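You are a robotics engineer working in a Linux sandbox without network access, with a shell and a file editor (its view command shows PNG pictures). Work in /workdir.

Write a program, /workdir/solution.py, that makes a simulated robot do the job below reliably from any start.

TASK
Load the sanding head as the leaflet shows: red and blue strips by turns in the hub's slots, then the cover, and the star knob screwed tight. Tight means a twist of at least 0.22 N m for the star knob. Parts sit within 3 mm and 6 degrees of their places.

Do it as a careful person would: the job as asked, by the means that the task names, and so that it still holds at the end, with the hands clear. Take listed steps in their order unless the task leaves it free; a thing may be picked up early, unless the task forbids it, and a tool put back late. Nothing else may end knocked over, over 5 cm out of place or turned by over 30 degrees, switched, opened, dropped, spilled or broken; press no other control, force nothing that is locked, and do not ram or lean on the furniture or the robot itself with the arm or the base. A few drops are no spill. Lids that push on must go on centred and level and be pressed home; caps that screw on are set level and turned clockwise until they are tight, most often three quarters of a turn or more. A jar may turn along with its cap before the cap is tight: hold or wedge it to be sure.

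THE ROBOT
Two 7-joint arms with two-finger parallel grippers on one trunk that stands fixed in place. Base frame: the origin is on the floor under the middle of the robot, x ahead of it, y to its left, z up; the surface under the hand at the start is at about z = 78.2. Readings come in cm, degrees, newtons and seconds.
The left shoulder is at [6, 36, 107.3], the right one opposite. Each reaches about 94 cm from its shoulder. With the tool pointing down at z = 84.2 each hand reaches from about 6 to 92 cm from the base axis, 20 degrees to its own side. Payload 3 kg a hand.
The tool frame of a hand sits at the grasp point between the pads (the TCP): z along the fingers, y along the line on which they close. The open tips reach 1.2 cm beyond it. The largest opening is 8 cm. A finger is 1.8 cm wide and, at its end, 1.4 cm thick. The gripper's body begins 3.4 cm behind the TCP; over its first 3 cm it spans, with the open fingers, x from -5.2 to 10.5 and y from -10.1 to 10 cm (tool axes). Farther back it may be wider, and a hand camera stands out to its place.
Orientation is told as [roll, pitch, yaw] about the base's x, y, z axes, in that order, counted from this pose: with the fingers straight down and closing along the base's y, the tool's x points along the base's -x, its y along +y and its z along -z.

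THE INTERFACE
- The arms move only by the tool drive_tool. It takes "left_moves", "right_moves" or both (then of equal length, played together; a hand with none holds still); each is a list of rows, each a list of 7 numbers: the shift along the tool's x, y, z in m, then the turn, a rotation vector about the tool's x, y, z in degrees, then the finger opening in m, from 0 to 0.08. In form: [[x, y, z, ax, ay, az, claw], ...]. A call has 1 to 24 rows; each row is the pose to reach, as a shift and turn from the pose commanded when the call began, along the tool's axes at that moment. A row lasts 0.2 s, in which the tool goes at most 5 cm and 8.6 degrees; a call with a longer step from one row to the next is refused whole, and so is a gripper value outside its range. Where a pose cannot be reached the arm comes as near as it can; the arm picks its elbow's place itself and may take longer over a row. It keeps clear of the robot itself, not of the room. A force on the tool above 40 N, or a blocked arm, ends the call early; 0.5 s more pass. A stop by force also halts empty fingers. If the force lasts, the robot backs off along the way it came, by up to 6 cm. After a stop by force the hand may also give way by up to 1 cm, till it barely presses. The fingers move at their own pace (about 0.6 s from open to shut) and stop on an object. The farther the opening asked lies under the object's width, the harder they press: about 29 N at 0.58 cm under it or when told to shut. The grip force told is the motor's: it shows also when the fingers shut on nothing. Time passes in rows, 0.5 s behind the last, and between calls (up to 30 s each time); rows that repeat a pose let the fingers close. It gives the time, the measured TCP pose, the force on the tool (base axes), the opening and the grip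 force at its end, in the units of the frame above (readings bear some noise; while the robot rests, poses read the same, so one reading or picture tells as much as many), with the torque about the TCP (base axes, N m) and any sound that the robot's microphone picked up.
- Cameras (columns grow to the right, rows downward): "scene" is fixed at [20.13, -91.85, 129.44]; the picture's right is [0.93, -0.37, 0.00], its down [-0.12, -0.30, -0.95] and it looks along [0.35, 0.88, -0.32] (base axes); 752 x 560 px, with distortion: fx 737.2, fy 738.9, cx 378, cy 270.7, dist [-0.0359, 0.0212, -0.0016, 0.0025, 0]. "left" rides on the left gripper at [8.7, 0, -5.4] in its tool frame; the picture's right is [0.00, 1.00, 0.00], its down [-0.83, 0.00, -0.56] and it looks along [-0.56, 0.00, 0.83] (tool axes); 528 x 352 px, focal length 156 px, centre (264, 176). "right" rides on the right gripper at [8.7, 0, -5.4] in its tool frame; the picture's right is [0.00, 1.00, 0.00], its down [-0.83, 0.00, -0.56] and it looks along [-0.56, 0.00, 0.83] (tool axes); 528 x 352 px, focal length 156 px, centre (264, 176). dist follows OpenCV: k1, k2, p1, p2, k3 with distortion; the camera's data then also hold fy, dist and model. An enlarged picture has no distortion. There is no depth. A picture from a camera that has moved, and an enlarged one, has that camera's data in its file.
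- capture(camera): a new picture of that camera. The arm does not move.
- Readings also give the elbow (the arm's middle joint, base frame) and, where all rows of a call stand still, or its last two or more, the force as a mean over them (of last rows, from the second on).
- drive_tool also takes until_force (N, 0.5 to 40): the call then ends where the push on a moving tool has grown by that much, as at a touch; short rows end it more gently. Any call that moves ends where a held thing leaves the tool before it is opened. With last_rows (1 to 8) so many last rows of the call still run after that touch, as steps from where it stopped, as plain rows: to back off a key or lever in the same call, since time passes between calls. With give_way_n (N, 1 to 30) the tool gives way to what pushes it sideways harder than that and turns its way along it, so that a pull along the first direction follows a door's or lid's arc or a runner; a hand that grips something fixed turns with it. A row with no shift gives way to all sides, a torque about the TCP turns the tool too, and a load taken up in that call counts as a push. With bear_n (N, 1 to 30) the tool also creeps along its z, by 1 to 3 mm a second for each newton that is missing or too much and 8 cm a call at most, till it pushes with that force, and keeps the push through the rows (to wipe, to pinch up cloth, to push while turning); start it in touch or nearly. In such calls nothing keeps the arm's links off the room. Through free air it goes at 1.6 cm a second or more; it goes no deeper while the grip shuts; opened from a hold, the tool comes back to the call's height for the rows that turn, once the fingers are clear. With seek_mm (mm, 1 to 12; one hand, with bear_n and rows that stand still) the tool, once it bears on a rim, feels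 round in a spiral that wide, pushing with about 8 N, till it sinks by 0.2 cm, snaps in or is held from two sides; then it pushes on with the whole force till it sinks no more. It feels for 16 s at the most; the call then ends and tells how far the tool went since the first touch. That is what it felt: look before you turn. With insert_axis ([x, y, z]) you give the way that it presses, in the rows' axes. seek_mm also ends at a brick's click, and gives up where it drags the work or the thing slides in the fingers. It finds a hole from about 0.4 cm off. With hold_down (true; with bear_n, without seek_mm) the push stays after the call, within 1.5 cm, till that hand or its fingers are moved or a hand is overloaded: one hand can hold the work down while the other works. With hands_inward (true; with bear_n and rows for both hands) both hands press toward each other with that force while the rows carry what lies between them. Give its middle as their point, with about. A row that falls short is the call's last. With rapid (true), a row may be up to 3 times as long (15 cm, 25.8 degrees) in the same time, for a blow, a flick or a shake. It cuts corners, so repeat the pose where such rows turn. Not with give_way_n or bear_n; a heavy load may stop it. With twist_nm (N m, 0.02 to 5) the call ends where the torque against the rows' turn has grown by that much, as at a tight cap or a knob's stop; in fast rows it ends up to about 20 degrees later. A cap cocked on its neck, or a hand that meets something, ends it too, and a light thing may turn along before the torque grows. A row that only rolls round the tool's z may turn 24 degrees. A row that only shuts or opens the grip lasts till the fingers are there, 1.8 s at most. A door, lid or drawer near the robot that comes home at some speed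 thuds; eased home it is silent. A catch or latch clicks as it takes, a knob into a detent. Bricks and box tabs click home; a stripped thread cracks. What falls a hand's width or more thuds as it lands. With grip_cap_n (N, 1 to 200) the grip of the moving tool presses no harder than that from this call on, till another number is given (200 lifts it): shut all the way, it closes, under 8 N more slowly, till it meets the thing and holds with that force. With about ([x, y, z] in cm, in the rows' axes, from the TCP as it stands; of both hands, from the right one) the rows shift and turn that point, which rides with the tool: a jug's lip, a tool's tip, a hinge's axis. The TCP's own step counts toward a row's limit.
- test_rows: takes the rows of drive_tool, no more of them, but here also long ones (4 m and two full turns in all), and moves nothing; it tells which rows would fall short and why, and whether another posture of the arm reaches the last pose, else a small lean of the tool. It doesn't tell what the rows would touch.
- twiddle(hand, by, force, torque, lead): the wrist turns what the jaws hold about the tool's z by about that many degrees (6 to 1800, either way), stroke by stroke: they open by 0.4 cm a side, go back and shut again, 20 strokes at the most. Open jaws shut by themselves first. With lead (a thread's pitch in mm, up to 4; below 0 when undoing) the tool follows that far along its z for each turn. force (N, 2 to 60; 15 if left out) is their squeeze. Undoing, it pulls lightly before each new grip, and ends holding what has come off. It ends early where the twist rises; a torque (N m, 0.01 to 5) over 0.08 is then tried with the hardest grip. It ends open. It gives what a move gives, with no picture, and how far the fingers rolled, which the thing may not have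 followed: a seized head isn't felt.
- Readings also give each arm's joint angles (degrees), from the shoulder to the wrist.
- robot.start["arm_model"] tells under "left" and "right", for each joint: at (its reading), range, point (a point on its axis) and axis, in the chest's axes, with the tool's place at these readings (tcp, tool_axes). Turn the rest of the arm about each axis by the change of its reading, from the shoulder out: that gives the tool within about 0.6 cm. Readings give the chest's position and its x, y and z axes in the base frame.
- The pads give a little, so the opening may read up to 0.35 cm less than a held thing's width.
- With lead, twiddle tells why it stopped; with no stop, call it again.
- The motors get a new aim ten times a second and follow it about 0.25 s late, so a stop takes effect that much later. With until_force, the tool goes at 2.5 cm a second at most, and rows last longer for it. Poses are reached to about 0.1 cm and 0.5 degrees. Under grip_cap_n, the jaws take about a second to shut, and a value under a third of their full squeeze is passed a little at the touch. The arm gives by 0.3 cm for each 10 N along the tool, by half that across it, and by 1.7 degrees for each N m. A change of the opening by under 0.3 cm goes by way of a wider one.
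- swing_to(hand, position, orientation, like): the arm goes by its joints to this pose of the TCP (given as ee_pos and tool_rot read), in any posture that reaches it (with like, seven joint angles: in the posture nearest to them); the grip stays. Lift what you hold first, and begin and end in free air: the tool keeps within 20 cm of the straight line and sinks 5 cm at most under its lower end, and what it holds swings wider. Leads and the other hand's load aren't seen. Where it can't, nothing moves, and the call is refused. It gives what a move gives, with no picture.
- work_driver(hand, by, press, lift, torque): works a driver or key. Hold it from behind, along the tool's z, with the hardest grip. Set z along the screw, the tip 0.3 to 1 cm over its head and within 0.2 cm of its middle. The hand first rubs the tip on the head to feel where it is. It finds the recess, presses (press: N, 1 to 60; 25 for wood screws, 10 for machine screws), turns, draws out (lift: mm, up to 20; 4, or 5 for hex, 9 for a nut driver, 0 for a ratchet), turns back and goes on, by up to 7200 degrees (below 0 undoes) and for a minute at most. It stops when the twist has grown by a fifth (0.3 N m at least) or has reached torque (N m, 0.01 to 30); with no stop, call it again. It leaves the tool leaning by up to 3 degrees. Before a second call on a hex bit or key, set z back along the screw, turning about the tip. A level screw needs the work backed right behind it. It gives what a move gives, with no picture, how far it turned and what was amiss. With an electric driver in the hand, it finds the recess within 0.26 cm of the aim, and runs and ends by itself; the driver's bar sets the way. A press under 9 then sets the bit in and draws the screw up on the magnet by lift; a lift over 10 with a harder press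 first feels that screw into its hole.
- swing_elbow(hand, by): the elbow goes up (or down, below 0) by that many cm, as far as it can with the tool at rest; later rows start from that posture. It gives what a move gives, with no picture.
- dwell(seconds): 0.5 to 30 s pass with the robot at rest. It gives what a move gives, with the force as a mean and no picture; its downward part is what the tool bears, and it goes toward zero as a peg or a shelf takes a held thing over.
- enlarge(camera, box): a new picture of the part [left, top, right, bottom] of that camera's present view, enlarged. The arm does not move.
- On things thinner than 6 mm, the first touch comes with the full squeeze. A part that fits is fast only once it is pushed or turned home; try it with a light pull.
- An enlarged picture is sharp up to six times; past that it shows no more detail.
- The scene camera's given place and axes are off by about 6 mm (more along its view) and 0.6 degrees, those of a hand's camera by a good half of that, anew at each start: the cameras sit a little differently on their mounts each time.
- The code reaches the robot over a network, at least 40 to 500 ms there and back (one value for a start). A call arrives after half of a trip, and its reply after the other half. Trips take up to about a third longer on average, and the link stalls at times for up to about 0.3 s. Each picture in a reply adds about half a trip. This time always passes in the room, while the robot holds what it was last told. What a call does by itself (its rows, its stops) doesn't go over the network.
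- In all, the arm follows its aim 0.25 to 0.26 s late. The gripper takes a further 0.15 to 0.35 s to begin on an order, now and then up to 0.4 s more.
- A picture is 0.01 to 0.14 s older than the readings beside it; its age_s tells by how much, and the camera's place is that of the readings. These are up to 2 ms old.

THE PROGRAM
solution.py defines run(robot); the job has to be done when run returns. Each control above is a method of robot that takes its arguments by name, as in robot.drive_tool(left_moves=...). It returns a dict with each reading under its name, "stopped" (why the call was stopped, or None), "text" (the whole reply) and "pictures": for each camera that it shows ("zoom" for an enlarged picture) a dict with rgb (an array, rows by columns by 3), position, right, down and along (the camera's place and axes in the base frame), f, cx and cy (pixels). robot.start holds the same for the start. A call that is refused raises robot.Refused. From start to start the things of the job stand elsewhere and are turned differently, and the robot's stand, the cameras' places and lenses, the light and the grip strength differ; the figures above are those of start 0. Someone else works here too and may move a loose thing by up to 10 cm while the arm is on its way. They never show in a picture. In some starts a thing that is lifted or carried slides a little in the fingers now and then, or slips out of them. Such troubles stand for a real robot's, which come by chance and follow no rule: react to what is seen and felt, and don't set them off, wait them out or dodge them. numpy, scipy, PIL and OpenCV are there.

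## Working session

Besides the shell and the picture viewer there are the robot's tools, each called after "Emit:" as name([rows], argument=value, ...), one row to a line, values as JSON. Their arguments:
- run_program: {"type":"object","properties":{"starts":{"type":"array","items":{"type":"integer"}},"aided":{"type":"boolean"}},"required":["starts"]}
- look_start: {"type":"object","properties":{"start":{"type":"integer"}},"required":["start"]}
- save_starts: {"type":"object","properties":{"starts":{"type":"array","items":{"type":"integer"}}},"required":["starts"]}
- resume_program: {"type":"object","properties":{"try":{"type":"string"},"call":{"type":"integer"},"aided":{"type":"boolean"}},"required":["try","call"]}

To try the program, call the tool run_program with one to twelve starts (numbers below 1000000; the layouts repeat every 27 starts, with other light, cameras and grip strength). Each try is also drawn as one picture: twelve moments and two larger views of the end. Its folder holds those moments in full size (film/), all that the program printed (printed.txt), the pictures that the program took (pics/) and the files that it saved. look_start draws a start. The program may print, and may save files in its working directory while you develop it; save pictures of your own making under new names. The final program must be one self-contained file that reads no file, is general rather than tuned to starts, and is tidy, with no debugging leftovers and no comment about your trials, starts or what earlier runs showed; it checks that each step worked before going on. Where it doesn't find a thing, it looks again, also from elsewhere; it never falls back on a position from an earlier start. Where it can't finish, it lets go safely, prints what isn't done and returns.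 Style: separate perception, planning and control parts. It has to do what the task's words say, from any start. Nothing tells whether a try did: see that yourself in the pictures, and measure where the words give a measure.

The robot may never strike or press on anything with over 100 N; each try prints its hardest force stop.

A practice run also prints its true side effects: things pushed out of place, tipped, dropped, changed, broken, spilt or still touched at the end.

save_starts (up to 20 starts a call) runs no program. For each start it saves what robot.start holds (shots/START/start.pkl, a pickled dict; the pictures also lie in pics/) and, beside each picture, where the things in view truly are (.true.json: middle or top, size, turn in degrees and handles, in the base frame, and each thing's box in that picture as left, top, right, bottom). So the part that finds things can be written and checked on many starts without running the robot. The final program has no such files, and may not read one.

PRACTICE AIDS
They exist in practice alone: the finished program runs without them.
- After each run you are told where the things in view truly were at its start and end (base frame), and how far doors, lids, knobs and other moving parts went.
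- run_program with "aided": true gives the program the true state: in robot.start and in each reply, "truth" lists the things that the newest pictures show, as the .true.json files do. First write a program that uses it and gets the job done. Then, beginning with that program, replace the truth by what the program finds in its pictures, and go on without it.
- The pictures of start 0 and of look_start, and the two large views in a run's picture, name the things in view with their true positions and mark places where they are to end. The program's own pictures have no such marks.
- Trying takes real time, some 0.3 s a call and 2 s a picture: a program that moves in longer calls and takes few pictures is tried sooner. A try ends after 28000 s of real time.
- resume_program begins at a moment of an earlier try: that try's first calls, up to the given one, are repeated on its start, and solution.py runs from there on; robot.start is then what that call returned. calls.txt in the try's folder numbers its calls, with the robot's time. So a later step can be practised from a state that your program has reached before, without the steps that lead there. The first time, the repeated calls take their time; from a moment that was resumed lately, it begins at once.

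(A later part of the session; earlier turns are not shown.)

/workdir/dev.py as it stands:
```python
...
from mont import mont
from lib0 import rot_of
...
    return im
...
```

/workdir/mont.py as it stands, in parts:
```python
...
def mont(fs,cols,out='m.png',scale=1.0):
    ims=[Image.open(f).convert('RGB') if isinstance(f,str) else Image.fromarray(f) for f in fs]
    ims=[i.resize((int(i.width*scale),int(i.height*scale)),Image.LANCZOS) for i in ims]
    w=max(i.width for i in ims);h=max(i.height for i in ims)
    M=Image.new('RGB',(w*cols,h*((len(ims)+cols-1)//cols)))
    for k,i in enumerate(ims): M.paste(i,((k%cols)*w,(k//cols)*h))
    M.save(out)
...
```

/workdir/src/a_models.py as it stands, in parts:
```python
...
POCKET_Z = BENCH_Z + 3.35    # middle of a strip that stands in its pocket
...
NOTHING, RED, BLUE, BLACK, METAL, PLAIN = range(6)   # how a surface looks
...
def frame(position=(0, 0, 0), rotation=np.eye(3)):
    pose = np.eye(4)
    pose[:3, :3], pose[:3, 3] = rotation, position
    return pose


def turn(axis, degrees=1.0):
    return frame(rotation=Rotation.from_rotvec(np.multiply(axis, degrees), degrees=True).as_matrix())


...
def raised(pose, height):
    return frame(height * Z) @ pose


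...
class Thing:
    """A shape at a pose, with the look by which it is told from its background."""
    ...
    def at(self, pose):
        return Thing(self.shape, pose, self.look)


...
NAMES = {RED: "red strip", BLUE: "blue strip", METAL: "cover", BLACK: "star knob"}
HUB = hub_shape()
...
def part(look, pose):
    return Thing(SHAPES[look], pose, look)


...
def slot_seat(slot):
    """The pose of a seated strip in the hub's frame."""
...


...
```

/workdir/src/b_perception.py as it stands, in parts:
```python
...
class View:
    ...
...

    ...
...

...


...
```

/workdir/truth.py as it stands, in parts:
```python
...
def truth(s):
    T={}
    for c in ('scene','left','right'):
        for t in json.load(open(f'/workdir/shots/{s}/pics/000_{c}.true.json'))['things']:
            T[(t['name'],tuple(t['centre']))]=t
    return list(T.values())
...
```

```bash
    return turn(Z, 360 / SLOTS * slot) @ frame((SEAT_RADIUS, 0, STRIP_HEIGHT / 2 - SLOT_DEPTH))


COVER_SEAT = frame(COVER_HEIGHT / 2 * Z)
KNOB_SEAT = frame((COVER_HEIGHT + KNOB_HEIGHT / 2) * Z)
KNOB_ON_STUD = frame((STUD_HEIGHT + KNOB_HEIGHT / 2 - 0.2) * Z)


E
cat > src/b_perception.py <<'E'
# =============================================================================
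# Perception: from pictures to poses; nothing here moves the robot
# =============================================================================

Matches = namedtuple("Matches", "points pixels normals found outline offsets")
Fit = namedtuple("Fit", "outline edges area")

FREE = (1.0, 1.0, 1.0, 15, 15, 15)          # how far a pose may be off: cm along and degrees about x, y, z
UPRIGHT = (1.0, 1.0, 0.03, 0.2, 0.2, 15)


def camera_pose(picture):
    left, _, right = np.linalg.svd(np.column_stack([picture[k] for k in ("right", "down", "along")]))
    return frame(picture["position"], left @ right)


class View:
    """A picture with its camera's pose and the gripper that stands in it."""

    def __init__(self, picture, mount_error=np.eye(4), gripper=()):
        self.rgb = picture["rgb"]
        self.pose = camera_pose(picture) @ mount_error
        self.focal = picture["f"]
        self.centre = np.array([picture["cx"], picture["cy"]]) - 0.5
        self.size = np.array(self.rgb.shape[1::-1])
        self.gripper = list(gripper)

    @property
    def eye(self):
        return self.pose[:3, 3]

    @property
    def matrix(self):
        """Takes a direction in the base frame to homogeneous pixels."""
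        lens = np.array([[self.focal, 0, self.centre[0]], [0, self.focal, self.centre[1]], [0, 0, 1]])
        return lens @ self.pose[:3, :3].T

    def project(self, points):
        local = (points - self.eye) @ self.pose[:3, :3]
        return self.centre + self.focal * local[..., :2] / np.maximum(local[..., 2:], 1e-3)

    def rays(self, pixels):
        return unit(np.column_stack([(pixels - self.centre) / self.focal, np.ones(len(pixels))]) @ self.pose[:3, :3].T)

    def holds(self, pixels, margin=3):
        return ((pixels > margin) & (pixels < self.size - 1 - margin)).all(-1)

    def pixels_per_cm(self, point):
        return self.focal / max(3.0, (point - self.eye) @ self.pose[:3, 2])

    @cached_property
    def lab(self):
        return cv2.GaussianBlur(cv2.cvtColor(self.rgb.astype(np.float32) / 255, cv2.COLOR_RGB2Lab), (0, 0), 0.8)

    @cached_property
    def tones(self):
        """Redness, coolness and lightness as log ratios, counted from those of the bench's wood."""
        red, green, blue = cv2.split(np.log(cv2.GaussianBlur(self.rgb.astype(np.float32), (0, 0), 0.6) + 8))
        tones = np.stack([red - green, blue - red, green])
        wood = (tones[0] < 0.4) & (tones[1] < -0.27) & (tones[1] > -0.8)
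        usual = np.median(tones[:, wood], 1) if wood.mean() > 0.03 else np.array([0.17, -0.44, 4.8])
        return tones - usual.astype(np.float32)[:, None, None]

    def contrast(self, look):
        """A picture that is higher on surfaces of this look than beside them."""
        redness, coolness, lightness = self.tones
        return {RED: redness, BLUE: coolness, BLACK: -lightness - redness,
                METAL: lightness + redness + coolness}[look]

    def evidence(self, look):
        """From -1 (not this look) to 1 (this look), for each pixel."""
        redness, coolness, lightness = self.tones
        red = redness - 0.4
        blue = np.minimum(coolness - 0.78, coolness - 0.62 - 0.7 * lightness)
        grey = coolness - 0.25
        unpainted = -np.maximum(red, blue)
        margin = {RED: red, BLUE: blue,
                  BLACK: np.minimum(np.maximum(np.minimum(grey, 0.3 - lightness), -0.9 - lightness), unpainted),
                  METAL: np.minimum(np.minimum(grey, lightness + 0.2), unpainted)}[look]
        return np.clip(margin / 0.1, -1, 1)


def sample(image, pixels, mode=cv2.INTER_LINEAR):
    """The picture's values at a two-dimensional array of pixels; zero outside it."""
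    return cv2.remap(image, np.clip(pixels, -9, 9000).astype(np.float32), None, mode)


# ---- Fitting a model to the edges in pictures -------------------------------

def visible_edges(thing, view, others):
    """Edge points in sight, with their pixels, normals and the side on which the thing's look lies."""
    edges = thing.shape.edges
    sight = edges.points - apply(inv(thing.pose), view.eye)
    front_a, front_b = dot(sight, edges.normal_a) < 0, dot(sight, edges.normal_b) < 0
    sharp = dot(edges.normal_a, edges.normal_b) < 0.8
    shown = np.where(sharp, front_a | front_b, front_a ^ front_b)
    shown &= np.abs(dot(unit(sight), edges.tangents)) < 0.98
    points = apply(thing.pose, edges.points)
    pixels = view.project(points)
    shown &= view.holds(pixels)
    scene = [thing] + list(others) + view.gripper
    depth, _ = first_hit(scene, view.eye, view.rays(pixels[shown]))
    shown[shown] = depth > norm(sight[shown], axis=1) - 0.05
    points, pixels = points[shown], pixels[shown]
    along = unit(view.project(points + 0.01 * edges.tangents[shown] @ thing.pose[:3, :3].T) - pixels)
    normals = np.column_stack([along[:, 1], -along[:, 0]])
    ahead, behind = (first_hit(scene, view.eye, view.rays(pixels + step * normals))[1] == thing.look
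                     for step in (1.2, -1.2))
    return points, pixels, normals, ahead.astype(int) - behind


def match_edges(thing, view, others, reach):
    """Seek each visible edge point's edge in the picture, up to `reach` cm to either side."""
    points, pixels, normals, side = visible_edges(thing, view, others)
    if len(points) == 0:
        return Matches(points, pixels, normals, side > 0, side > 0, side * 1.0)
    span = max(2.0, reach * view.pixels_per_cm(thing.position))
    steps = np.arange(-math.ceil(span) - 1.5, math.ceil(span) + 1.6, 0.5)
    lines = pixels[:, None] + steps[:, None] * normals[:, None]
    colours = sample(view.lab, lines, cv2.INTER_CUBIC)
    slope = norm(colours[:, 3:-1] - colours[:, 1:-3], axis=2)
    before, peak, after = slope[:, :-2], slope[:, 1:-1], slope[:, 2:]
    contrast = sample(view.contrast(thing.look), lines)
    rise = (contrast[:, 6:] - contrast[:, :-6]) * side[:, None]
    score = np.where(side[:, None] == 0, 1.0, np.clip(rise / 0.4, 0, 1) * (rise > 0.06))
    score = score * np.sqrt(peak) * (peak >= after) * (peak > before) * (peak > 1.0)
    score *= np.exp(-0.5 * (steps[3:-3] / span) ** 2) * view.holds(lines[:, 3:-3])
    best = np.arange(len(points)), score.argmax(1)
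    bend = np.minimum(before[best] - 2 * peak[best] + after[best], -1e-6)
    offsets = steps[3:-3][best[1]] + np.clip(0.25 * (before[best] - after[best]) / bend, -0.5, 0.5)
    return Matches(points, pixels + offsets[:, None] * normals, normals, score[best] > 0, side != 0, offsets)


def refine(thing, views, others, slack=FREE, about=None, reaches=(0.5, 0.4, 0.25, 0.15, 0.07, 0.04)):
    """The thing, moved so that its edges lie on those in the views.

    `slack` says how far it may be off along and about the axes of the frame `about`.
    """
    about = frame(thing.position) if about is None else about
    local, change = inv(about) @ thing.pose, np.zeros(6)
    for reach in reaches:
        rows, misses = [], []
        for view in views:
            match = match_edges(thing, view, others, reach)
            used = match.found & (match.outline | (reach < 0.1))
            points = match.points[used]
            own = apply(inv(about), points)
            moved = np.array([view.project(apply(about @ nudge(0.01 * axis), own)) for axis in np.eye(6)])
            scale = max(0.7, reach * view.pixels_per_cm(thing.position) / 4)
            rows.append(dot(moved - view.project(points), match.normals[used]).T / 0.01 / scale)
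            misses.append(match.offsets[used] / scale)
        rows, misses = np.concatenate(rows), np.concatenate(misses)
        prior, step = 4 / np.square(slack), np.zeros(6)
        for softness in (9, 4, 2, 1, 1):
            weights = 1 / (1 + (misses - rows @ step) ** 2 / softness)
            step = np.linalg.solve(rows.T * weights @ rows + np.diag(prior), rows.T @ (weights * misses) - prior * change)
        change += step
        thing = thing.at(about @ nudge(change) @ local)
    return thing


def assess(thing, views, others):
    """The shares of the thing's outline, of all its edges and of its area that the views bear out."""
    outline, edges, area = [], [], []
    for view in views:
        match = match_edges(thing, view, others, 0.06)
        close = match.found & (np.abs(match.offsets) < max(1.0, 0.04 * view.pixels_per_cm(thing.position)))
        outline += list(close[match.outline])
        edges += list(close)
        corners = view.project(thing.corners)
        pixels = lattice(*np.linspace(corners.min(0), corners.max(0), 24).T)
        pixels = pixels[view.holds(pixels)]
        depth, look = first_hit([thing], view.eye, view.rays(pixels))
        seen = (look == thing.look) & (depth < first_hit(list(others) + view.gripper, view.eye, view.rays(pixels))[0])
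        if seen.any():
            area += list(sample(view.evidence(thing.look), pixels[seen][None])[0] > 0)
    return Fit(*(sum(hits) / max(len(hits), 20) for hits in (outline, edges, area)))


def convincing(fit):
    return fit.outline > 0.7 and fit.area > 0.7


def best_fit(guesses, views, others, slack=FREE, about=None):
    """Refine each guess, and give the one that the views bear out best, with its fit."""
    things = [refine(guess, views, others, slack, about) for guess in guesses]
    return max(((thing, assess(thing, views, others)) for thing in things), key=lambda pair: sum(pair[1]))


# ---- Finding things with no good guess --------------------------------------

def hub_guesses(views, low, high, scale, count):
    """The likeliest poses of the hub within a rectangle, by the pattern of its top face."""
    xs, ys = (np.arange(a - 4.4, b + 4.4, 1 / scale) for a, b in zip(low, high))
    plane = lattice(xs, ys, [HUB_TOP_Z]).reshape(len(xs), len(ys), 3)
    images = [sample(view.contrast(METAL), view.project(plane)) for view in views]
    half = int(4.4 * scale)
    ticks = np.arange(-half, half + 1) / scale
    yaws, scores = np.arange(-108, -72, 4.0), []
    for yaw in yaws:
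        _, look = first_hit([Thing(HUB, turn(Z, yaw))], 300 * Z, unit(lattice(ticks, ticks, [-300])))
        pattern = cv2.GaussianBlur((look == METAL).reshape(len(ticks), -1).astype(np.float32), (0, 0), 1.0)
        likeness = [cv2.matchTemplate(image, pattern, cv2.TM_CCOEFF_NORMED) for image in images]
        scores.append(sum(np.maximum(each, 0) ** 3 for each in likeness))
    best, guesses = np.max(scores, 0), []
    for _ in range(count):
        i, j = np.unravel_index(best.argmax(), best.shape)
        yaw = yaws[np.argmax([score[i, j] for score in scores])]
        guesses.append(Thing(HUB, frame(plane[i + half, j + half]) @ turn(Z, yaw), METAL))
        cv2.circle(best, (int(j), int(i)), half, -1, -1)
    return guesses


def calibrate(sightings):
    """The error of a hand camera's mount and the hub, from (view, hub as it appears there) pairs."""
    data = []
    for view, hub in sightings:
        match = match_edges(hub, view, [], 0.05)
        data.append((view, apply(inv(hub.pose), match.points[match.found]),
                     match.pixels[match.found], match.normals[match.found], heading(hub.pose[:3, 0])))
    first = sightings[0][1]
    yaw = heading(first.pose[:3, 0])

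    def hub_pose(x):
        return frame((x[6], x[7], HUB_TOP_Z)) @ turn(Z, x[8])

    def misses(x):
        out = [x[:6] / 0.3]
        for view, points, pixels, normals, seen_yaw in data:
            slots_on = seen_yaw - yaw - wrapped(seen_yaw - yaw, 360 / SLOTS)
            seeming = view.pose @ inv(nudge(x[:6])) @ inv(view.pose) @ hub_pose(x) @ turn(Z, slots_on)
            out.append(dot(view.project(apply(seeming, points)) - pixels, normals))
        return np.concatenate(out)

    result = least_squares(misses, np.r_[np.zeros(6), first.position[:2], yaw], loss="soft_l1")
    return nudge(result.x[:6]), first.at(hub_pose(result.x)), float(np.median(np.abs(result.fun)))


def unexplained(view, look, others, rays, distance):
    """The evidence along rays; NaN where a known thing hides that distance or has the same look."""
    pixels = view.project(view.eye + rays)
    depth, looks = first_hit(list(others) + view.gripper, view.eye, rays.reshape(-1, 3))
    known = ((looks == look) | (depth < np.ravel(distance))).reshape(rays.shape[:2])
    return np.where(known | ~view.holds(pixels, 1), np.nan, sample(view.evidence(look), pixels))


def likely_places(look, views, others, clutter, low, high, heights):
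    """Points, the best first, at which the views agree on a patch of this look that is nothing known."""
    xs, ys = (np.arange(a, b, 0.5) for a, b in zip(low, high))
    layers = []
    for z in heights:
        points = lattice(xs, ys, [z]).reshape(len(xs), len(ys), 3)
        votes = np.full((len(views), len(xs), len(ys)), -1.0, np.float32)
        hinted = sum(sample(view.evidence(look), view.project(points)) > 0 for view in views) >= 2
        hinted &= clutter.height(points) < BENCH_Z + 5.5
        if hinted.any():
            for vote, view in zip(votes, views):
                sight = points[hinted][:, None] - view.eye
                vote[hinted] = unexplained(view, look, others, unit(sight), norm(sight, axis=2) - 0.3)[:, 0]
        agreed = np.clip(np.nansum(votes, 0) / (np.isfinite(votes).sum(0) + 0.5), 0, 1) ** 2
        layers.append(cv2.GaussianBlur(agreed, (0, 0), 2) - cv2.GaussianBlur(agreed, (0, 0), 7))
    best = np.max(layers, 0)
    peaks = np.argwhere((best == ndimage.maximum_filter(best, 7)) & (best > 0.06))
    peaks = sorted(peaks, key=lambda cell: -best[tuple(cell)])
    return [np.array([xs[i], ys[j], heights[np.argmax([layer[i, j] for layer in layers])]]) for i, j in peaks]


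def pose_guesses(look, views, others, place, attitudes, spread, count, cell=0.25):
    """The poses near a place whose silhouettes agree best with the views, one for each attitude."""
    shape = SHAPES[look]
    shifts = lattice(*(np.arange(-half, half + 0.01, cell) for half in spread))
    inner, border = math.ceil(1.1 * shape.radius / cell), math.ceil(norm(spread) / cell) + 1
    ticks = np.arange(-inner - border, inner + border + 1) * cell
    windows = []
    for view in views:
        sight = place - view.eye
        across = unit(np.cross(view.pose[:3, 1], sight))
        axes = np.array([across, np.cross(unit(sight), across)])
        rays = unit(sight + lattice(ticks, ticks) @ axes).reshape(len(ticks), len(ticks), 3)
        evidence = np.nan_to_num(unexplained(view, look, others, rays, norm(sight) - 1)).astype(np.float32)
        cells = tuple(np.round(shifts @ axes.T / cell).astype(int).T + border)
        windows.append((sight, rays[border:-border, border:-border].reshape(-1, 3), evidence, cells))
    ranked = []
    for attitude in attitudes:
        rotation, score = attitude[:3, :3], 0
        for sight, rays, evidence, cells in windows:
            pattern = shape.cast(-sight @ rotation, rays @ rotation)[1] == look
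            pattern = pattern.reshape(2 * inner + 1, -1).astype(np.float32)
            score = score + cv2.matchTemplate(evidence, pattern, cv2.TM_CCORR)[cells]
        ranked.append((score.max(), part(look, frame(place + shifts[score.argmax()]) @ attitude)))
    return [thing for _, thing in sorted(ranked, key=lambda pair: -pair[0])[:count]]


def directions(step, farthest):
    """Rotations that tip z evenly to all sides, by up to `farthest` degrees."""
    for tilt in np.arange(0, farthest + 1, step):
        count = max(1, round(360 * math.sin(math.radians(tilt)) / step))
        for k in range(count):
            yield turn(Z, 360 * k / count) @ turn(X, tilt)


def all_attitudes(look):
    """The ways in which a part may lie, save those that its symmetry makes alike."""
    if look == METAL:
        return list(directions(12, 180))
    if look == BLACK:
        return [tip @ turn(Z, spin) for tip in directions(15, 180) for spin in (0, 15, 30, 45)]
    return [tip @ turn(Z, spin) @ turn(X, 90) for tip in directions(15, 90) for spin in range(0, 360, 15)]


def recognise(look, views, others, place):
    """The part near a place in whatever attitude, from close views, with its fit."""
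    guesses = pose_guesses(look, views, others, place, all_attitudes(look), (2.1, 2.1, 2.1), 40, cell=0.3)
    attitudes = [frame(rotation=guess.pose[:3, :3]) for guess in guesses]
    guesses = pose_guesses(look, views, others, guesses[0].position, attitudes, (0.9, 0.9, 0.9), 5, cell=0.15)
    thing, fit = best_fit(guesses, views, others)
    if look in (RED, BLUE):     # the painted face is nearly square: try the foot on each of its sides
        middle = frame(-0.25 * X)
        turned = [thing.at(thing.pose @ middle @ turn(Y, angle) @ inv(middle)) for angle in (0, 90, 180, 270)]
        thing, fit = best_fit(turned, views, others)
    return thing, fit


def standing_strips(views, hub, clutter):
    """The strips that stand upright round the hub, as wide views show them."""
    middle, strips = hub.position[:2], []
    attitudes = [turn(Z, yaw) for yaw in range(0, 360, 6)]
    for colour in (RED, BLUE):
        for place in likely_places(colour, views, [hub], clutter, middle - (22, 34), middle + (22, 34), [POCKET_Z + 1]):
            if all(norm(place[:2] - strip.position[:2]) > 3.2 for strip in strips):
                near = sorted(views, key=lambda view: norm(view.eye - place))[:4]
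                guesses = pose_guesses(colour, near, [hub], place - Z, attitudes, (2, 2, 0), 1, cell=0.2)
                if assess(guesses[0], near, [hub] + strips).area > 0.55:
                    strips.append(guesses[0])
    return strips


def boards_under(strips, hub):
    """The parts boards, from the rows in which their strips stand."""
    boards = []
    for strip in strips:
        offsets = apply(inv(strip.pose), [other.position for other in strips])
        row = apply(strip.pose, offsets[(np.abs(offsets[:, 0]) < 3) & (np.abs(offsets[:, 1]) < 2.4 * POCKET_PITCH)])
        if len(row) == 5:
            middle = np.r_[row.mean(0)[:2], POCKET_Z]
            along = np.linalg.svd(row - row.mean(0))[2][0]
            pose = frame(middle) @ turn(Z, heading(along) + 90)
            boards.append(Thing(BOARDS[1 if pose[:3, 0] @ (middle - hub.position) > 0 else -1], pose))
    return boards


# ---- The heights of everything else on the bench ----------------------------

class Relief:
    """Heights over the bench on a grid."""

    CELL = 0.2
    LOW, HIGH = np.array([20.0, -75.0]), np.array([125.0, 75.0])

    def __init__(self, heights=None):
        cells = np.round((self.HIGH - self.LOW) / self.CELL).astype(int)
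        self.heights = np.full(cells, BENCH_Z, np.float32) if heights is None else heights

    def cells(self, points):
        index = ((points[..., :2] - self.LOW) / self.CELL).astype(np.int32)
        return tuple(np.clip(index[..., k], 0, self.heights.shape[k] - 1) for k in (0, 1))

    def height(self, points):
        return self.heights[self.cells(points)]

    def including(self, things):
        heights = self.heights.copy()
        for thing in things:
            rows, columns = (np.arange(index.min(), index.max() + 1) for index in self.cells(thing.corners))
            ground = (lattice(rows, columns, [0]) + 0.5) * self.CELL + np.r_[self.LOW, thing.position[2]]
            sky = thing.position + 1000 * Z
            rays = unit(ground - sky)
            tops = sky[2] + first_hit([thing], sky, rays)[0] * rays[:, 2]
            patch = np.ix_(rows, columns)
            heights[patch] = np.maximum(heights[patch], tops.reshape(len(rows), -1))
        return Relief(heights)

    def widened(self, margin):
        size = 2 * round(margin / self.CELL) + 1
        return Relief(cv2.dilate(self.heights, cv2.getStructuringElement(cv2.MORPH_ELLIPSE, (size, size))))

    def without(self, things):
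        """With the bumps that these things made taken out."""
        tops = Relief().including(things).widened(1.8).heights
        return Relief(np.where((tops > BENCH_Z) & (self.heights < tops + 2.5), np.float32(BENCH_Z), self.heights))


def texture(view):
    """The picture's fine pattern at even contrast, blank where the gripper stands."""
    grey = np.log(view.rgb.astype(np.float32) + 12).mean(2)
    fine = cv2.GaussianBlur(grey, (0, 0), 0.7) - cv2.GaussianBlur(grey, (0, 0), 2.5)
    fine /= np.sqrt(cv2.GaussianBlur(fine * fine, (0, 0), 2.5) + 0.006 ** 2)
    columns, rows = (np.arange(2, size, 4) for size in view.size)
    own = first_hit(view.gripper, view.eye, view.rays(lattice(columns, rows)))[1].reshape(len(columns), -1).T
    own = cv2.dilate(np.ascontiguousarray(own, np.uint8), np.ones((5, 5), np.uint8))
    return fine * (cv2.resize(own, tuple(view.size), interpolation=cv2.INTER_NEAREST) == NOTHING)


def depth_map(view, pattern, neighbours):
    """Depth for each pixel by a plane sweep against (view, pattern) neighbours; NaN where unsure."""
    back = inv(view.matrix)
    best, depth = np.full(pattern.shape, 1.1, np.float32), np.full(pattern.shape, np.nan, np.float32)
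    for nearness in np.linspace(1 / 70, 1 / 11, 130):
        score = 0
        for other, other_pattern in neighbours:
            warp = other.matrix @ (back + nearness * np.outer(view.eye - other.eye, Z))
            seen = cv2.warpPerspective(other_pattern, warp, tuple(view.size),
                                       flags=cv2.INTER_LINEAR | cv2.WARP_INVERSE_MAP)
            score = score + np.maximum(cv2.blur(pattern * seen, (7, 7)), 0.1)
        depth[score > best] = 1 / nearness
        best = np.maximum(best, score)
    return depth


def relief_from(views):
    """What stands on the bench, from the depths on which at least three views agree."""
    patterns = [texture(view) for view in views]
    depths = []
    for view, pattern in zip(views, patterns):
        by_distance = sorted(zip(views, patterns), key=lambda pair: norm(pair[0].eye - view.eye))
        depths.append(depth_map(view, pattern, by_distance[1:5]))
    cloud = []
    for view, depth in zip(views, depths):
        rows, columns = np.nonzero(np.isfinite(depth))
        rays = np.column_stack([columns, rows, np.ones(len(rows))]) @ inv(view.matrix).T
        points, votes = view.eye + depth[rows, columns, None] * rays, 0
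        for other, other_depth in zip(views, depths):
            pixels = other.project(points)
            column, row = np.clip(np.round(pixels), 0, other.size - 1).astype(int).T
            expected = (points - other.eye) @ other.pose[:3, 2]
            votes = votes + (other.holds(pixels, 0) & (np.abs(other_depth[row, column] - expected) < 0.02 * expected))
        cloud.append(points[votes >= 3])
    edges = [np.arange(a, b + 0.01, 0.5) for a, b in zip([*Relief.LOW, BENCH_Z + 1.8], [*Relief.HIGH, BENCH_Z + 30])]
    counts = np.histogramdd(np.concatenate(cloud), edges)[0]
    groups, _ = ndimage.label(counts >= 2, np.ones((3, 3, 3)))
    solid = (groups > 0) & (np.bincount(groups.ravel())[groups] >= 40)     # small specks are false matches
    tops = np.where(solid, edges[2][:-1] + 0.25, BENCH_Z).max(2).astype(np.float32)
    tops = cv2.medianBlur(cv2.morphologyEx(tops, cv2.MORPH_CLOSE, np.ones((3, 3), np.uint8)), 3)
    return Relief(cv2.resize(tops, Relief().heights.shape[::-1], interpolation=cv2.INTER_NEAREST))


E
cat > build.sh <<'E'
#!/bin/bash
cd /workdir; cat src/[a-e]_*.py > sol.py; cp sol.py solution.py; for f in "$@"; do cat $f >> solution.py; done
E
chmod +x build.sh; ./build.sh
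cat > dev.py <<'E'
from sol import *
import pickle,time
from mont import mont
from lib0 import rot_of
from truth import truth,start
np.set_printoptions(precision=2,suppress=True,linewidth=170)
def oldview(x,fix=np.zeros(6)):
    side=x[1]; r=x[2]; pics=x[3]['pictures']; tool=frame(r[side+'_ee_pos'],rot_of(r[side+'_tool_rot']))
    v=View(pics.get('zoom') or pics[side],nudge(fix),gripper_things(tool,r[side+'_width'])); v.tool=tool; return v
def overlay(v,things,others=(),k=2):
    im=cv2.resize(v.rgb,None,fx=k,fy=k,interpolation=cv2.INTER_CUBIC)
    for t in things:
        _,px,_,side=visible_edges(t,v,[o for o in list(others)+list(things) if o is not t])
        for p,s in zip(px,side): cv2.circle(im,tuple(np.round((p+.5)*k-.5).astype(int).tolist()),1 if k>1 else 0,(0,255,0) if s else (255,255,0),-1)
    return im
def F(f): return '(%.2f %.2f %.2f)'%tuple(f)
def D(t): return f'{t.position} yaw {heading(t.pose[:3,0]):.1f} tilt {np.degrees(np.arccos(np.clip(t.pose[2,2],-1,1))):.1f}'
def reliefim(r): return cv2.applyColorMap(np.clip((r.heights-77)*14,0,255).astype(np.uint8),cv2.COLORMAP_TURBO)[...,::-1].copy()
E
cat > t1.py <<'E'
from dev import *
for s in range(0,27,3):
    d=start(s); V=[View(d['pictures'][c]) for c in('left','right')]; t=time.time()
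    print(s,[D(g) for g in hub_guesses(V,(40,-40),(95,40),5,1)],round(time.time()-t,1))
ims=[]
for s in (3,17,14):
    o=pickle.load(open(f'runs/006_start{s}/out.pkl','rb')); err={}
    for side in ('right','left'):
        S=[];t=time.time()
        for x in o:
            if x[0]=='hub' and x[1]==side:
                v=oldview(x); g=hub_guesses([v],(62,-15),(85,15),10,1); h,f=best_fit(g,[v],[],(1,1,1,1,1,10)); S.append((v,h)); print('  ',D(h),F(f))
        err[side],hub,res=calibrate(S); print(s,side,err[side][:3,3],rotation_vector(err[side]),D(hub),round(res,2),round(time.time()-t,1))
    V=[oldview(x,np.r_[err[x[1]][:3,3],rotation_vector(err[x[1]])]) for x in o if x[0]=='wide']
    t=time.time(); st=standing_strips(V,hub,Relief()); print('strips',len(st),time.time()-t)
    B=boards_under(st,hub); print([D(b) for b in B])
    T=[t for t in truth(s) if 'strip' in t['name']]
    for a in st:
        near=sorted(V,key=lambda v:norm(v.eye-a.position))[:4]
        b,f=best_fit([a],near,[hub]+B+[q for q in st if q is not a],UPRIGHT)
        tt=min(T,key=lambda t:norm(t['centre']-a.position)); print('  ',tt['name'][:4],a.look,a.position-tt['centre'],round(heading(a.pose[:3,0])-tt['yaw']),b.position-tt['centre'],round(heading(b.pose[:3,0])-tt['yaw'],1),F(f))
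    t=time.time(); r=relief_from(V); r2=r.without([hub]+B+st); print('relief',time.time()-t); ims+=[reliefim(r2)]
    for look in (BLACK,METAL):
        t=time.time(); print(look,np.array(likely_places(look,V,[hub]+B+st,r2,hub.position[:2]-(28,45),hub.position[:2]+(20,45),[79.5,80.5,81.5])[:4]).tolist(),time.time()-t)
mont(ims,2)
E
python3 t1.py
```

```text
0 ['[67.4  9.4 86.8] yaw -88.0 tilt 0.0'] 0.1
3 ['[77.4 -0.2 86.8] yaw -92.0 tilt 0.0'] 0.1
6 ['[67.6  0.6 86.8] yaw -88.0 tilt 0.0'] 0.1
9 ['[67.6  5.  86.8] yaw -92.0 tilt 0.0'] 0.1
12 ['[67.8  8.8 86.8] yaw -92.0 tilt 0.0'] 0.1
15 ['[67.2 -5.2 86.8] yaw -88.0 tilt 0.0'] 0.1
18 ['[67.8  9.8 86.8] yaw -88.0 tilt 0.0'] 0.1
21 ['[77.8  0.2 86.8] yaw -88.0 tilt 0.0'] 0.1
24 ['[72.2  0.2 86.8] yaw -92.0 tilt 0.0'] 0.1
   [77.95  0.15 86.61] yaw -90.0 tilt 0.2 (1.00 1.00 0.99)
   [77.35  0.34 86.48] yaw -90.1 tilt 0.2 (1.00 1.00 0.75)
   [77.18 -0.12 86.48] yaw -90.1 tilt 0.0 (0.99 0.99 0.99)
3 right [-0.03 -0.09 -0.47] [-0.02 -0.18 -0.27] [77.49  0.04 86.8 ] yaw -89.9 tilt 0.0 0.22 1.0
   [77.44 -0.29 86.72] yaw -89.8 tilt 0.2 (1.00 1.00 1.00)
   [78.2 10.1 86.8] yaw -108.0 tilt 0.0 (0.00 0.00 0.00)
   [83.3 13.2 86.8] yaw -80.0 tilt 0.0 (0.00 0.00 0.00)
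3 left [-0.    0.04 -0.03] [-0.07 -0.08 -0.14] [77.45 -0.32 86.8 ] yaw -89.8 tilt 0.0 0.2 0.9
strips 10 2.7612695693969727
['[ 78.87 -15.94  81.55] yaw -95.1 tilt 0.0', '[78.21 16.18 81.55] yaw -82.3 tilt 0.0']
   red  1 [ 0.15 -0.22 -0.05] 0 [-0.03 -0.26 -0.03] 0.7 (0.87 0.84 0.91)
   red  1 [ 0.05 -0.02 -0.05] -7 [-0.05  0.05 -0.04] 0.1 (0.95 0.85 0.91)
   red  1 [ 0.15 -0.32 -0.05] 0 [-0.02 -0.3  -0.03] -0.1 (0.86 0.81 0.91)
   red  1 [-0.05 -0.02 -0.05] -1 [-0.03 -0.01 -0.05] -0.2 (0.95 0.86 0.90)
   red  1 [ 0.05 -0.02 -0.05] -1 [-0.02  0.04 -0.05] -0.2 (0.89 0.83 0.88)
   blue 2 [-0.15  0.08 -0.05] -7 [-0.09  0.01 -0.02] -0.4 (0.88 0.78 0.75)
   blue 2 [ 0.55  0.38 -0.05] 186 [ 0.07  0.31 -0.06] 166.6 (0.65 0.60 0.68)
   blue 2 [ 0.05 -0.32 -0.05] 0 [-0.1  -0.34 -0.03] -0.1 (0.87 0.82 0.77)
   blue 2 [-0.05 -0.02 -0.05] -7 [ 0.03  0.04 -0.03] -0.8 (0.94 0.81 0.74)
   blue 2 [-0.15 -0.42 -0.05] 0 [-0.12 -0.32  0.01] 0.3 (0.88 0.81 0.75)
relief 6.695715427398682
3 [[71.45052790569125, -28.81924446637381, 81.5], [90.95052790569125, -40.81924446637381, 81.5], [91.95052790569125, -45.31924446637381, 79.5], [75.95052790569125, -41.31924446637381, 81.5]] 0.3639256954193115
4 [[74.95052790569125, 23.68075553362619, 79.5]] 0.24535274505615234
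   [72.69 -4.89 87.07] yaw -90.2 tilt 0.5 (1.00 1.00 1.00)
   [72.3  -4.74 86.96] yaw -90.4 tilt 0.4 (1.00 1.00 0.68)
   [72.16 -5.25 86.93] yaw -90.4 tilt 0.1 (1.00 1.00 0.99)
17 right [-0.14 -0.27 -0.05] [ 0.28  0.13 -0.68] [72.45 -5.03 86.8 ] yaw -89.7 tilt 0.0 0.26 0.9
   [72.37 -4.71 86.68] yaw -89.7 tilt 0.1 (1.00 1.00 1.00)
   [72.78 -4.81 86.8 ] yaw -89.6 tilt 0.4 (1.00 1.00 1.00)
   [73.8  8.3 86.8] yaw -84.0 tilt 0.0 (0.00 0.00 0.00)
17 left [-0.23  0.11  0.05] [-0.2  -0.02 -0.  ] [72.51 -4.94 86.8 ] yaw -89.7 tilt 0.0 0.2 0.8
strips 10 2.600137710571289
['[ 71.87 -20.98  81.55] yaw -79.1 tilt 0.0', '[73.15 10.04 81.55] yaw -92.1 tilt 0.0']
   red  1 [ 0.21  0.16 -0.05] -4 [ 0.06  0.12 -0.05] 0.5 (0.89 0.85 0.90)
   red  1 [ 0.11  0.06 -0.05] 2 [-0.09  0.01 -0.03] 0.8 (0.87 0.76 0.88)
   red  1 [-0.09 -0.04 -0.05] 2 [-0.11  0.01 -0.05] 0.7 (0.82 0.76 0.88)
   red  1 [ 0.11  0.16 -0.05] -4 [ 0.05  0.08 -0.03] 0.2 (0.88 0.80 0.89)
   red  1 [-0.09  0.16 -0.05] 2 [-0.16  0.09 -0.05] 0.2 (0.75 0.70 0.86)
   blue 2 [ 0.01  0.16 -0.05] 2 [-0.1   0.03 -0.07] -1.0 (0.76 0.70 0.71)
   blue 2 [ 0.31 -0.04 -0.05] 8 [-0.04  0.1  -0.02] 0.7 (0.77 0.75 0.72)
   blue 2 [ 0.11  0.06 -0.05] 2 [ 0.06  0.07 -0.04] 0.1 (0.84 0.78 0.74)
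   blue 2 [ 0.41 -0.04 -0.05] 8 [ 0.01  0.09 -0.05] 0.3 (0.87 0.74 0.65)
   blue 2 [ 0.01 -0.04 -0.05] 2 [ 0.01  0.13 -0.02] 0.6 (0.84 0.77 0.73)
relief 6.573032379150391
3 [[87.51150854070671, -49.93842917706454, 79.5], [83.01150854070671, -46.93842917706454, 80.5], [73.01150854070671, -49.93842917706454, 79.5], [72.01150854070671, -45.93842917706454, 81.5]] 0.3300318717956543
4 [[71.01150854070671, 18.561570822935458, 79.5]] 0.279965877532959
   [72.35 10.51 87.03] yaw -90.1 tilt 0.2 (1.00 1.00 1.00)
   [71.95  9.88 87.1 ] yaw -90.1 tilt 0.1 (1.00 1.00 0.80)
   [72.53  9.47 87.08] yaw -90.2 tilt 0.4 (1.00 1.00 0.99)
14 right [-0.43 -0.14  0.23] [ 0.02 -0.35  0.14] [72.47  9.98 86.8 ] yaw -90.4 tilt 0.0 0.34 0.9
   [72.24 10.31 86.88] yaw -90.0 tilt 0.4 (1.00 1.00 1.00)
   [84.8  9.  86.8] yaw -92.0 tilt 0.0 (0.00 0.00 0.00)
   [84.6  9.5 86.8] yaw -88.0 tilt 0.0 (0.00 0.00 0.00)
14 left [-0.   -0.12  0.07] [-0.28 -0.09 -0.16] [72.3  10.27 86.8 ] yaw -90.0 tilt 0.0 0.23 0.9
strips 10 3.5156118869781494
['[74.48 -5.59 81.55] yaw -90.4 tilt 0.0', '[76.26 26.03 81.55] yaw -91.3 tilt 0.0']
   red  1 [ 0.1  -0.03 -0.05] 0 [-0.06 -0.08 -0.09] -0.2 (0.83 0.75 0.88)
   red  1 [ 0.3   0.37 -0.05] 1 [-0.16  0.28 -0.03] -0.6 (0.88 0.74 0.86)
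   red  1 [-0.   -0.03 -0.05] 0 [-0.06 -0.09 -0.05] 0.1 (0.82 0.75 0.86)
   red  1 [-0.1  -0.13 -0.05] 0 [-0.05 -0.04 -0.05] -0.2 (0.68 0.63 0.85)
   red  1 [-0.2   0.37 -0.05] -5 [-0.18  0.3   0.02] -0.3 (0.68 0.68 0.81)
   blue 2 [-0.   -0.23 -0.05] -6 [-0.08 -0.12 -0.09] -1.1 (0.87 0.76 0.71)
   blue 2 [ 0.3   0.27 -0.05] -11 [-0.08  0.27 -0.04] -1.5 (0.79 0.69 0.73)
   blue 2 [-0.    0.37 -0.05] 1 [-0.16  0.29 -0.02] -0.2 (0.85 0.73 0.78)
   blue 2 [-0.1  -0.03 -0.05] 0 [-0.12 -0.07 -0.03] -0.7 (0.84 0.69 0.69)
   blue 2 [-0.1   0.27 -0.05] 1 [-0.17  0.29 -0.01] -0.1 (0.85 0.77 0.77)
relief 9.260404825210571
3 [[81.29866901911437, -24.731641453577055, 80.5], [85.79866901911437, -30.731641453577055, 81.5], [74.79866901911437, 14.268358546422945, 80.5], [72.29866901911437, -32.731641453577055, 79.5]] 0.4436361789703369
4 [[80.29866901911437, 34.268358546422945, 79.5], [81.79866901911437, -25.231641453577055, 80.5], [76.29866901911437, 11.768358546422945, 81.5], [73.29866901911437, 6.268358546422945, 81.5]] 0.34375643730163574
```

View /workdir/m.png

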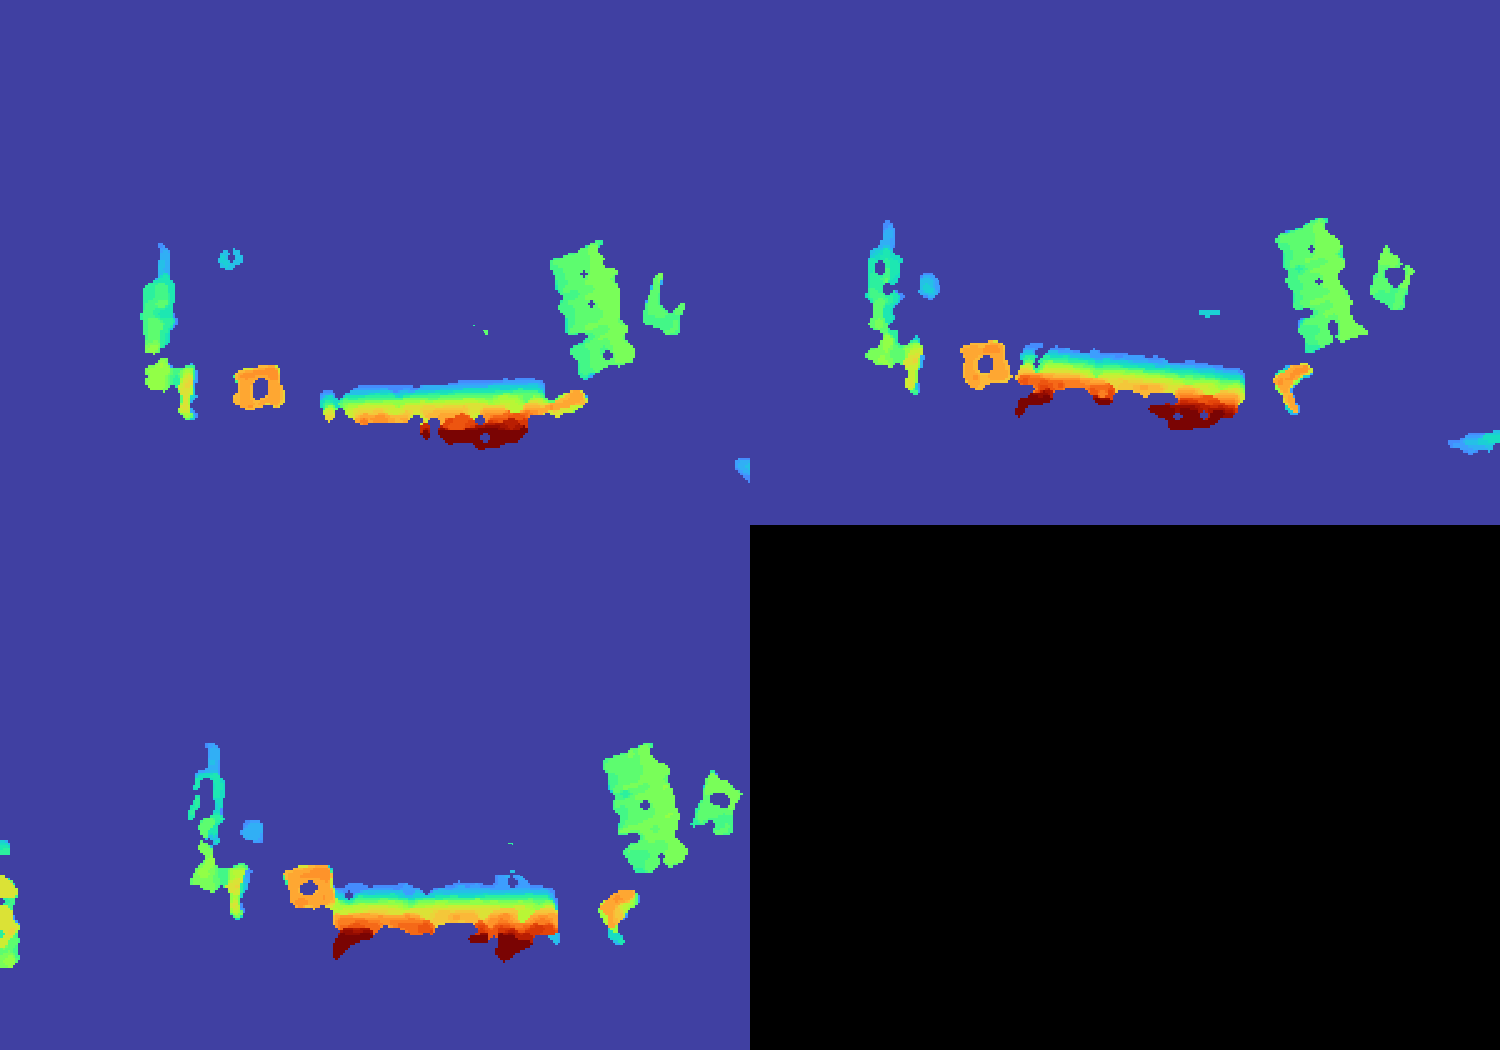

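```bash
cd /workdir; python3 - <<'E'
import re
p='src/b_perception.py'; s=open(p).read()
s=s.replace("""        scores.append(sum(np.maximum(each, 0) ** 3 for each in likeness))
""","""        scores.append((np.maximum(likeness, 0) ** 3 * in_sight).sum(0))
""").replace("""    ticks = np.arange(-half, half + 1) / scale
    yaws""","""    ticks = np.arange(-half, half + 1) / scale
    in_sight = np.array([view.holds(view.project(plane[half:-half, half:-half])) for view in views])
    yaws""")
s=s.replace("""                guesses = pose_guesses(colour, near, [hub], place - Z, attitudes, (2, 2, 0), 1, cell=0.2)
                if assess(guesses[0], near, [hub] + strips).area > 0.55:
                    strips.append(guesses[0])
    return strips
""","""                guess, = pose_guesses(colour, near, [hub], place - Z, attitudes, (2, 2, 0), 1, cell=0.2)
                strip, fit = best_fit([guess, guess.at(guess.pose @ frame(-0.5 * X) @ turn(Z, 180))],
                                      near, [hub] + strips, UPRIGHT)
                if fit.area > 0.5:
                    strips.append(strip)
    return strips
""")
open(p,'w').write(s)
E
./build.sh; cat > t2.py <<'E'
from dev import *
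o=pickle.load(open('runs/004_start2/out.pkl','rb')); fx=pickle.load(open('fix2b.pkl','rb'))
hub=Thing(HUB,frame((67.5,0,86.8))@turn(Z,-90),METAL)
st=[part(RED if 'red' in t['name'] else BLUE,frame(t['centre'][:2]+[POCKET_Z])@turn(Z,t['yaw'])) for t in truth(2) if 'strip' in t['name']]
B=boards_under(st,hub); ims=[]
for side,tag,look,c in (('right','strip',BLUE,[58.6,-15.3,82]),('left','strip',RED,[62,15.3,82]),('right','part',BLACK,[62.7,-24,80.4]),('left','part',METAL,[63.1,24.1,79.9])):
    V=[oldview(x,fx[side]) for x in o if x[0]==tag and x[1]==side]
    oth=[hub]+B+[q for q in st if norm(q.position-c)>2]
    t=time.time(); a,f=recognise(look,V[1:4],oth,np.array(c)+[.7,-.8,.5]); print(NAMES[look],D(a),F(f),round(time.time()-t,1))
    for v in V: b=refine(a,[v],oth); print('    single',D(b),F(assess(b,[v],oth)))
    ims.append(overlay(V[4 if look==BLUE else 2],[a],oth)[:,200:900])
del ims[1]
o=pickle.load(open('runs/005_start2/out.pkl','rb'))
for i,look,g in ((1,RED,frame((62,15.3,81.55))@turn(Z,-84)),(2,RED,raised(hub.pose@slot_seat(-2),5.45)),(7,BLUE,frame((66.5,15.8,81.55))@turn(Z,-84)),(15,BLACK,frame((67.5,0,91.2))@turn(Z,49))):
    v=oldview(o[i],fx[o[i][1]]); a,f=best_fit([part(look,g)],[v],[hub]+B,(.5,.1,.5,.5,10,.5),v.tool)
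    print(i,D(a),F(f),'in hand',(inv(v.tool)@a.pose)[:3,3])
    if i in(2,15): h,f=best_fit([hub],[v],[a],UPRIGHT); print('   hub',D(h),F(f))
    if i>1: ims.append(overlay(v,[a,h],B)[:,200:900])
mont(ims,3,scale=.75)
E
python3 t2.py
```

```text
blue strip [ 58.54 -15.26  81.61] yaw -101.0 tilt 1.1 (0.92 0.87 0.88) 6.5
    single [ 58.61 -15.37  81.76] yaw -101.1 tilt 0.8 (0.95 0.90 0.90)
    single [ 58.6  -15.15  81.55] yaw -100.7 tilt 1.1 (0.97 0.87 0.84)
    single [ 58.49 -15.04  81.61] yaw -101.1 tilt 8.5 (0.91 0.87 0.91)
    single [ 58.52 -15.26  81.62] yaw -101.6 tilt 1.2 (0.95 0.95 0.89)
    single [ 58.61 -15.2   81.68] yaw -100.5 tilt 1.4 (0.98 0.94 0.91)
red strip [62.02 15.3  81.53] yaw -83.4 tilt 1.6 (0.75 0.75 0.94) 6.2
    single [62.07 15.28 81.47] yaw -83.6 tilt 2.5 (0.90 0.82 0.85)
    single [61.97 15.31 81.51] yaw -83.4 tilt 1.1 (0.94 0.89 0.96)
    single [62.02 15.44 81.49] yaw -83.9 tilt 5.4 (0.74 0.75 0.88)
    single [61.92 15.3  81.48] yaw -83.8 tilt 1.6 (0.85 0.91 0.96)
    single [61.98 15.35 81.42] yaw -83.1 tilt 1.0 (0.93 0.88 0.99)
star knob [ 62.69 -23.97  80.49] yaw 109.8 tilt 2.3 (0.62 0.64 0.96) 1.0
    single [ 62.73 -23.96  80.85] yaw 109.2 tilt 3.7 (1.00 1.00 0.98)
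    single [ 62.78 -24.02  80.82] yaw 109.2 tilt 1.0 (1.00 1.00 0.97)
    single [ 62.75 -23.95  80.46] yaw 108.7 tilt 1.2 (0.65 0.73 0.96)
    single [ 62.71 -24.16  80.7 ] yaw 108.3 tilt 0.9 (0.67 0.71 0.93)
cover [63.42 24.11 78.67] yaw 119.3 tilt 174.6 (0.25 0.23 0.92) 1.6
    single [63.03 23.87 80.02] yaw 118.7 tilt 179.6 (0.88 0.88 1.00)
    single [63.12 24.03 79.86] yaw 119.7 tilt 177.3 (1.00 1.00 1.00)
    single [61.94 24.07 79.36] yaw 120.1 tilt 179.8 (0.80 0.84 0.85)
    single [63.12 24.98 79.87] yaw 119.5 tilt 179.8 (0.85 0.85 0.97)
1 [61.98 15.49 81.52] yaw -83.6 tilt 3.6 (0.97 0.91 0.93) in hand [ 0.88 -0.02  1.56]
2 [62.33 -1.78 89.67] yaw -161.8 tilt 0.4 (0.98 0.92 0.96) in hand [0.75 0.05 1.51]
   hub [67.52 -0.08 86.79] yaw -90.3 tilt 0.0 (0.94 0.94 0.25)
7 [66.46 15.85 81.51] yaw -84.1 tilt 2.7 (0.95 0.90 0.66) in hand [-0.81  0.03  1.69]
15 [67.54  0.02 90.59] yaw 49.2 tilt 2.2 (0.65 0.63 0.86) in hand [0.02 0.01 2.1 ]
   hub [67.51  0.04 86.87] yaw -89.7 tilt 0.1 (1.00 1.00 1.00)
```

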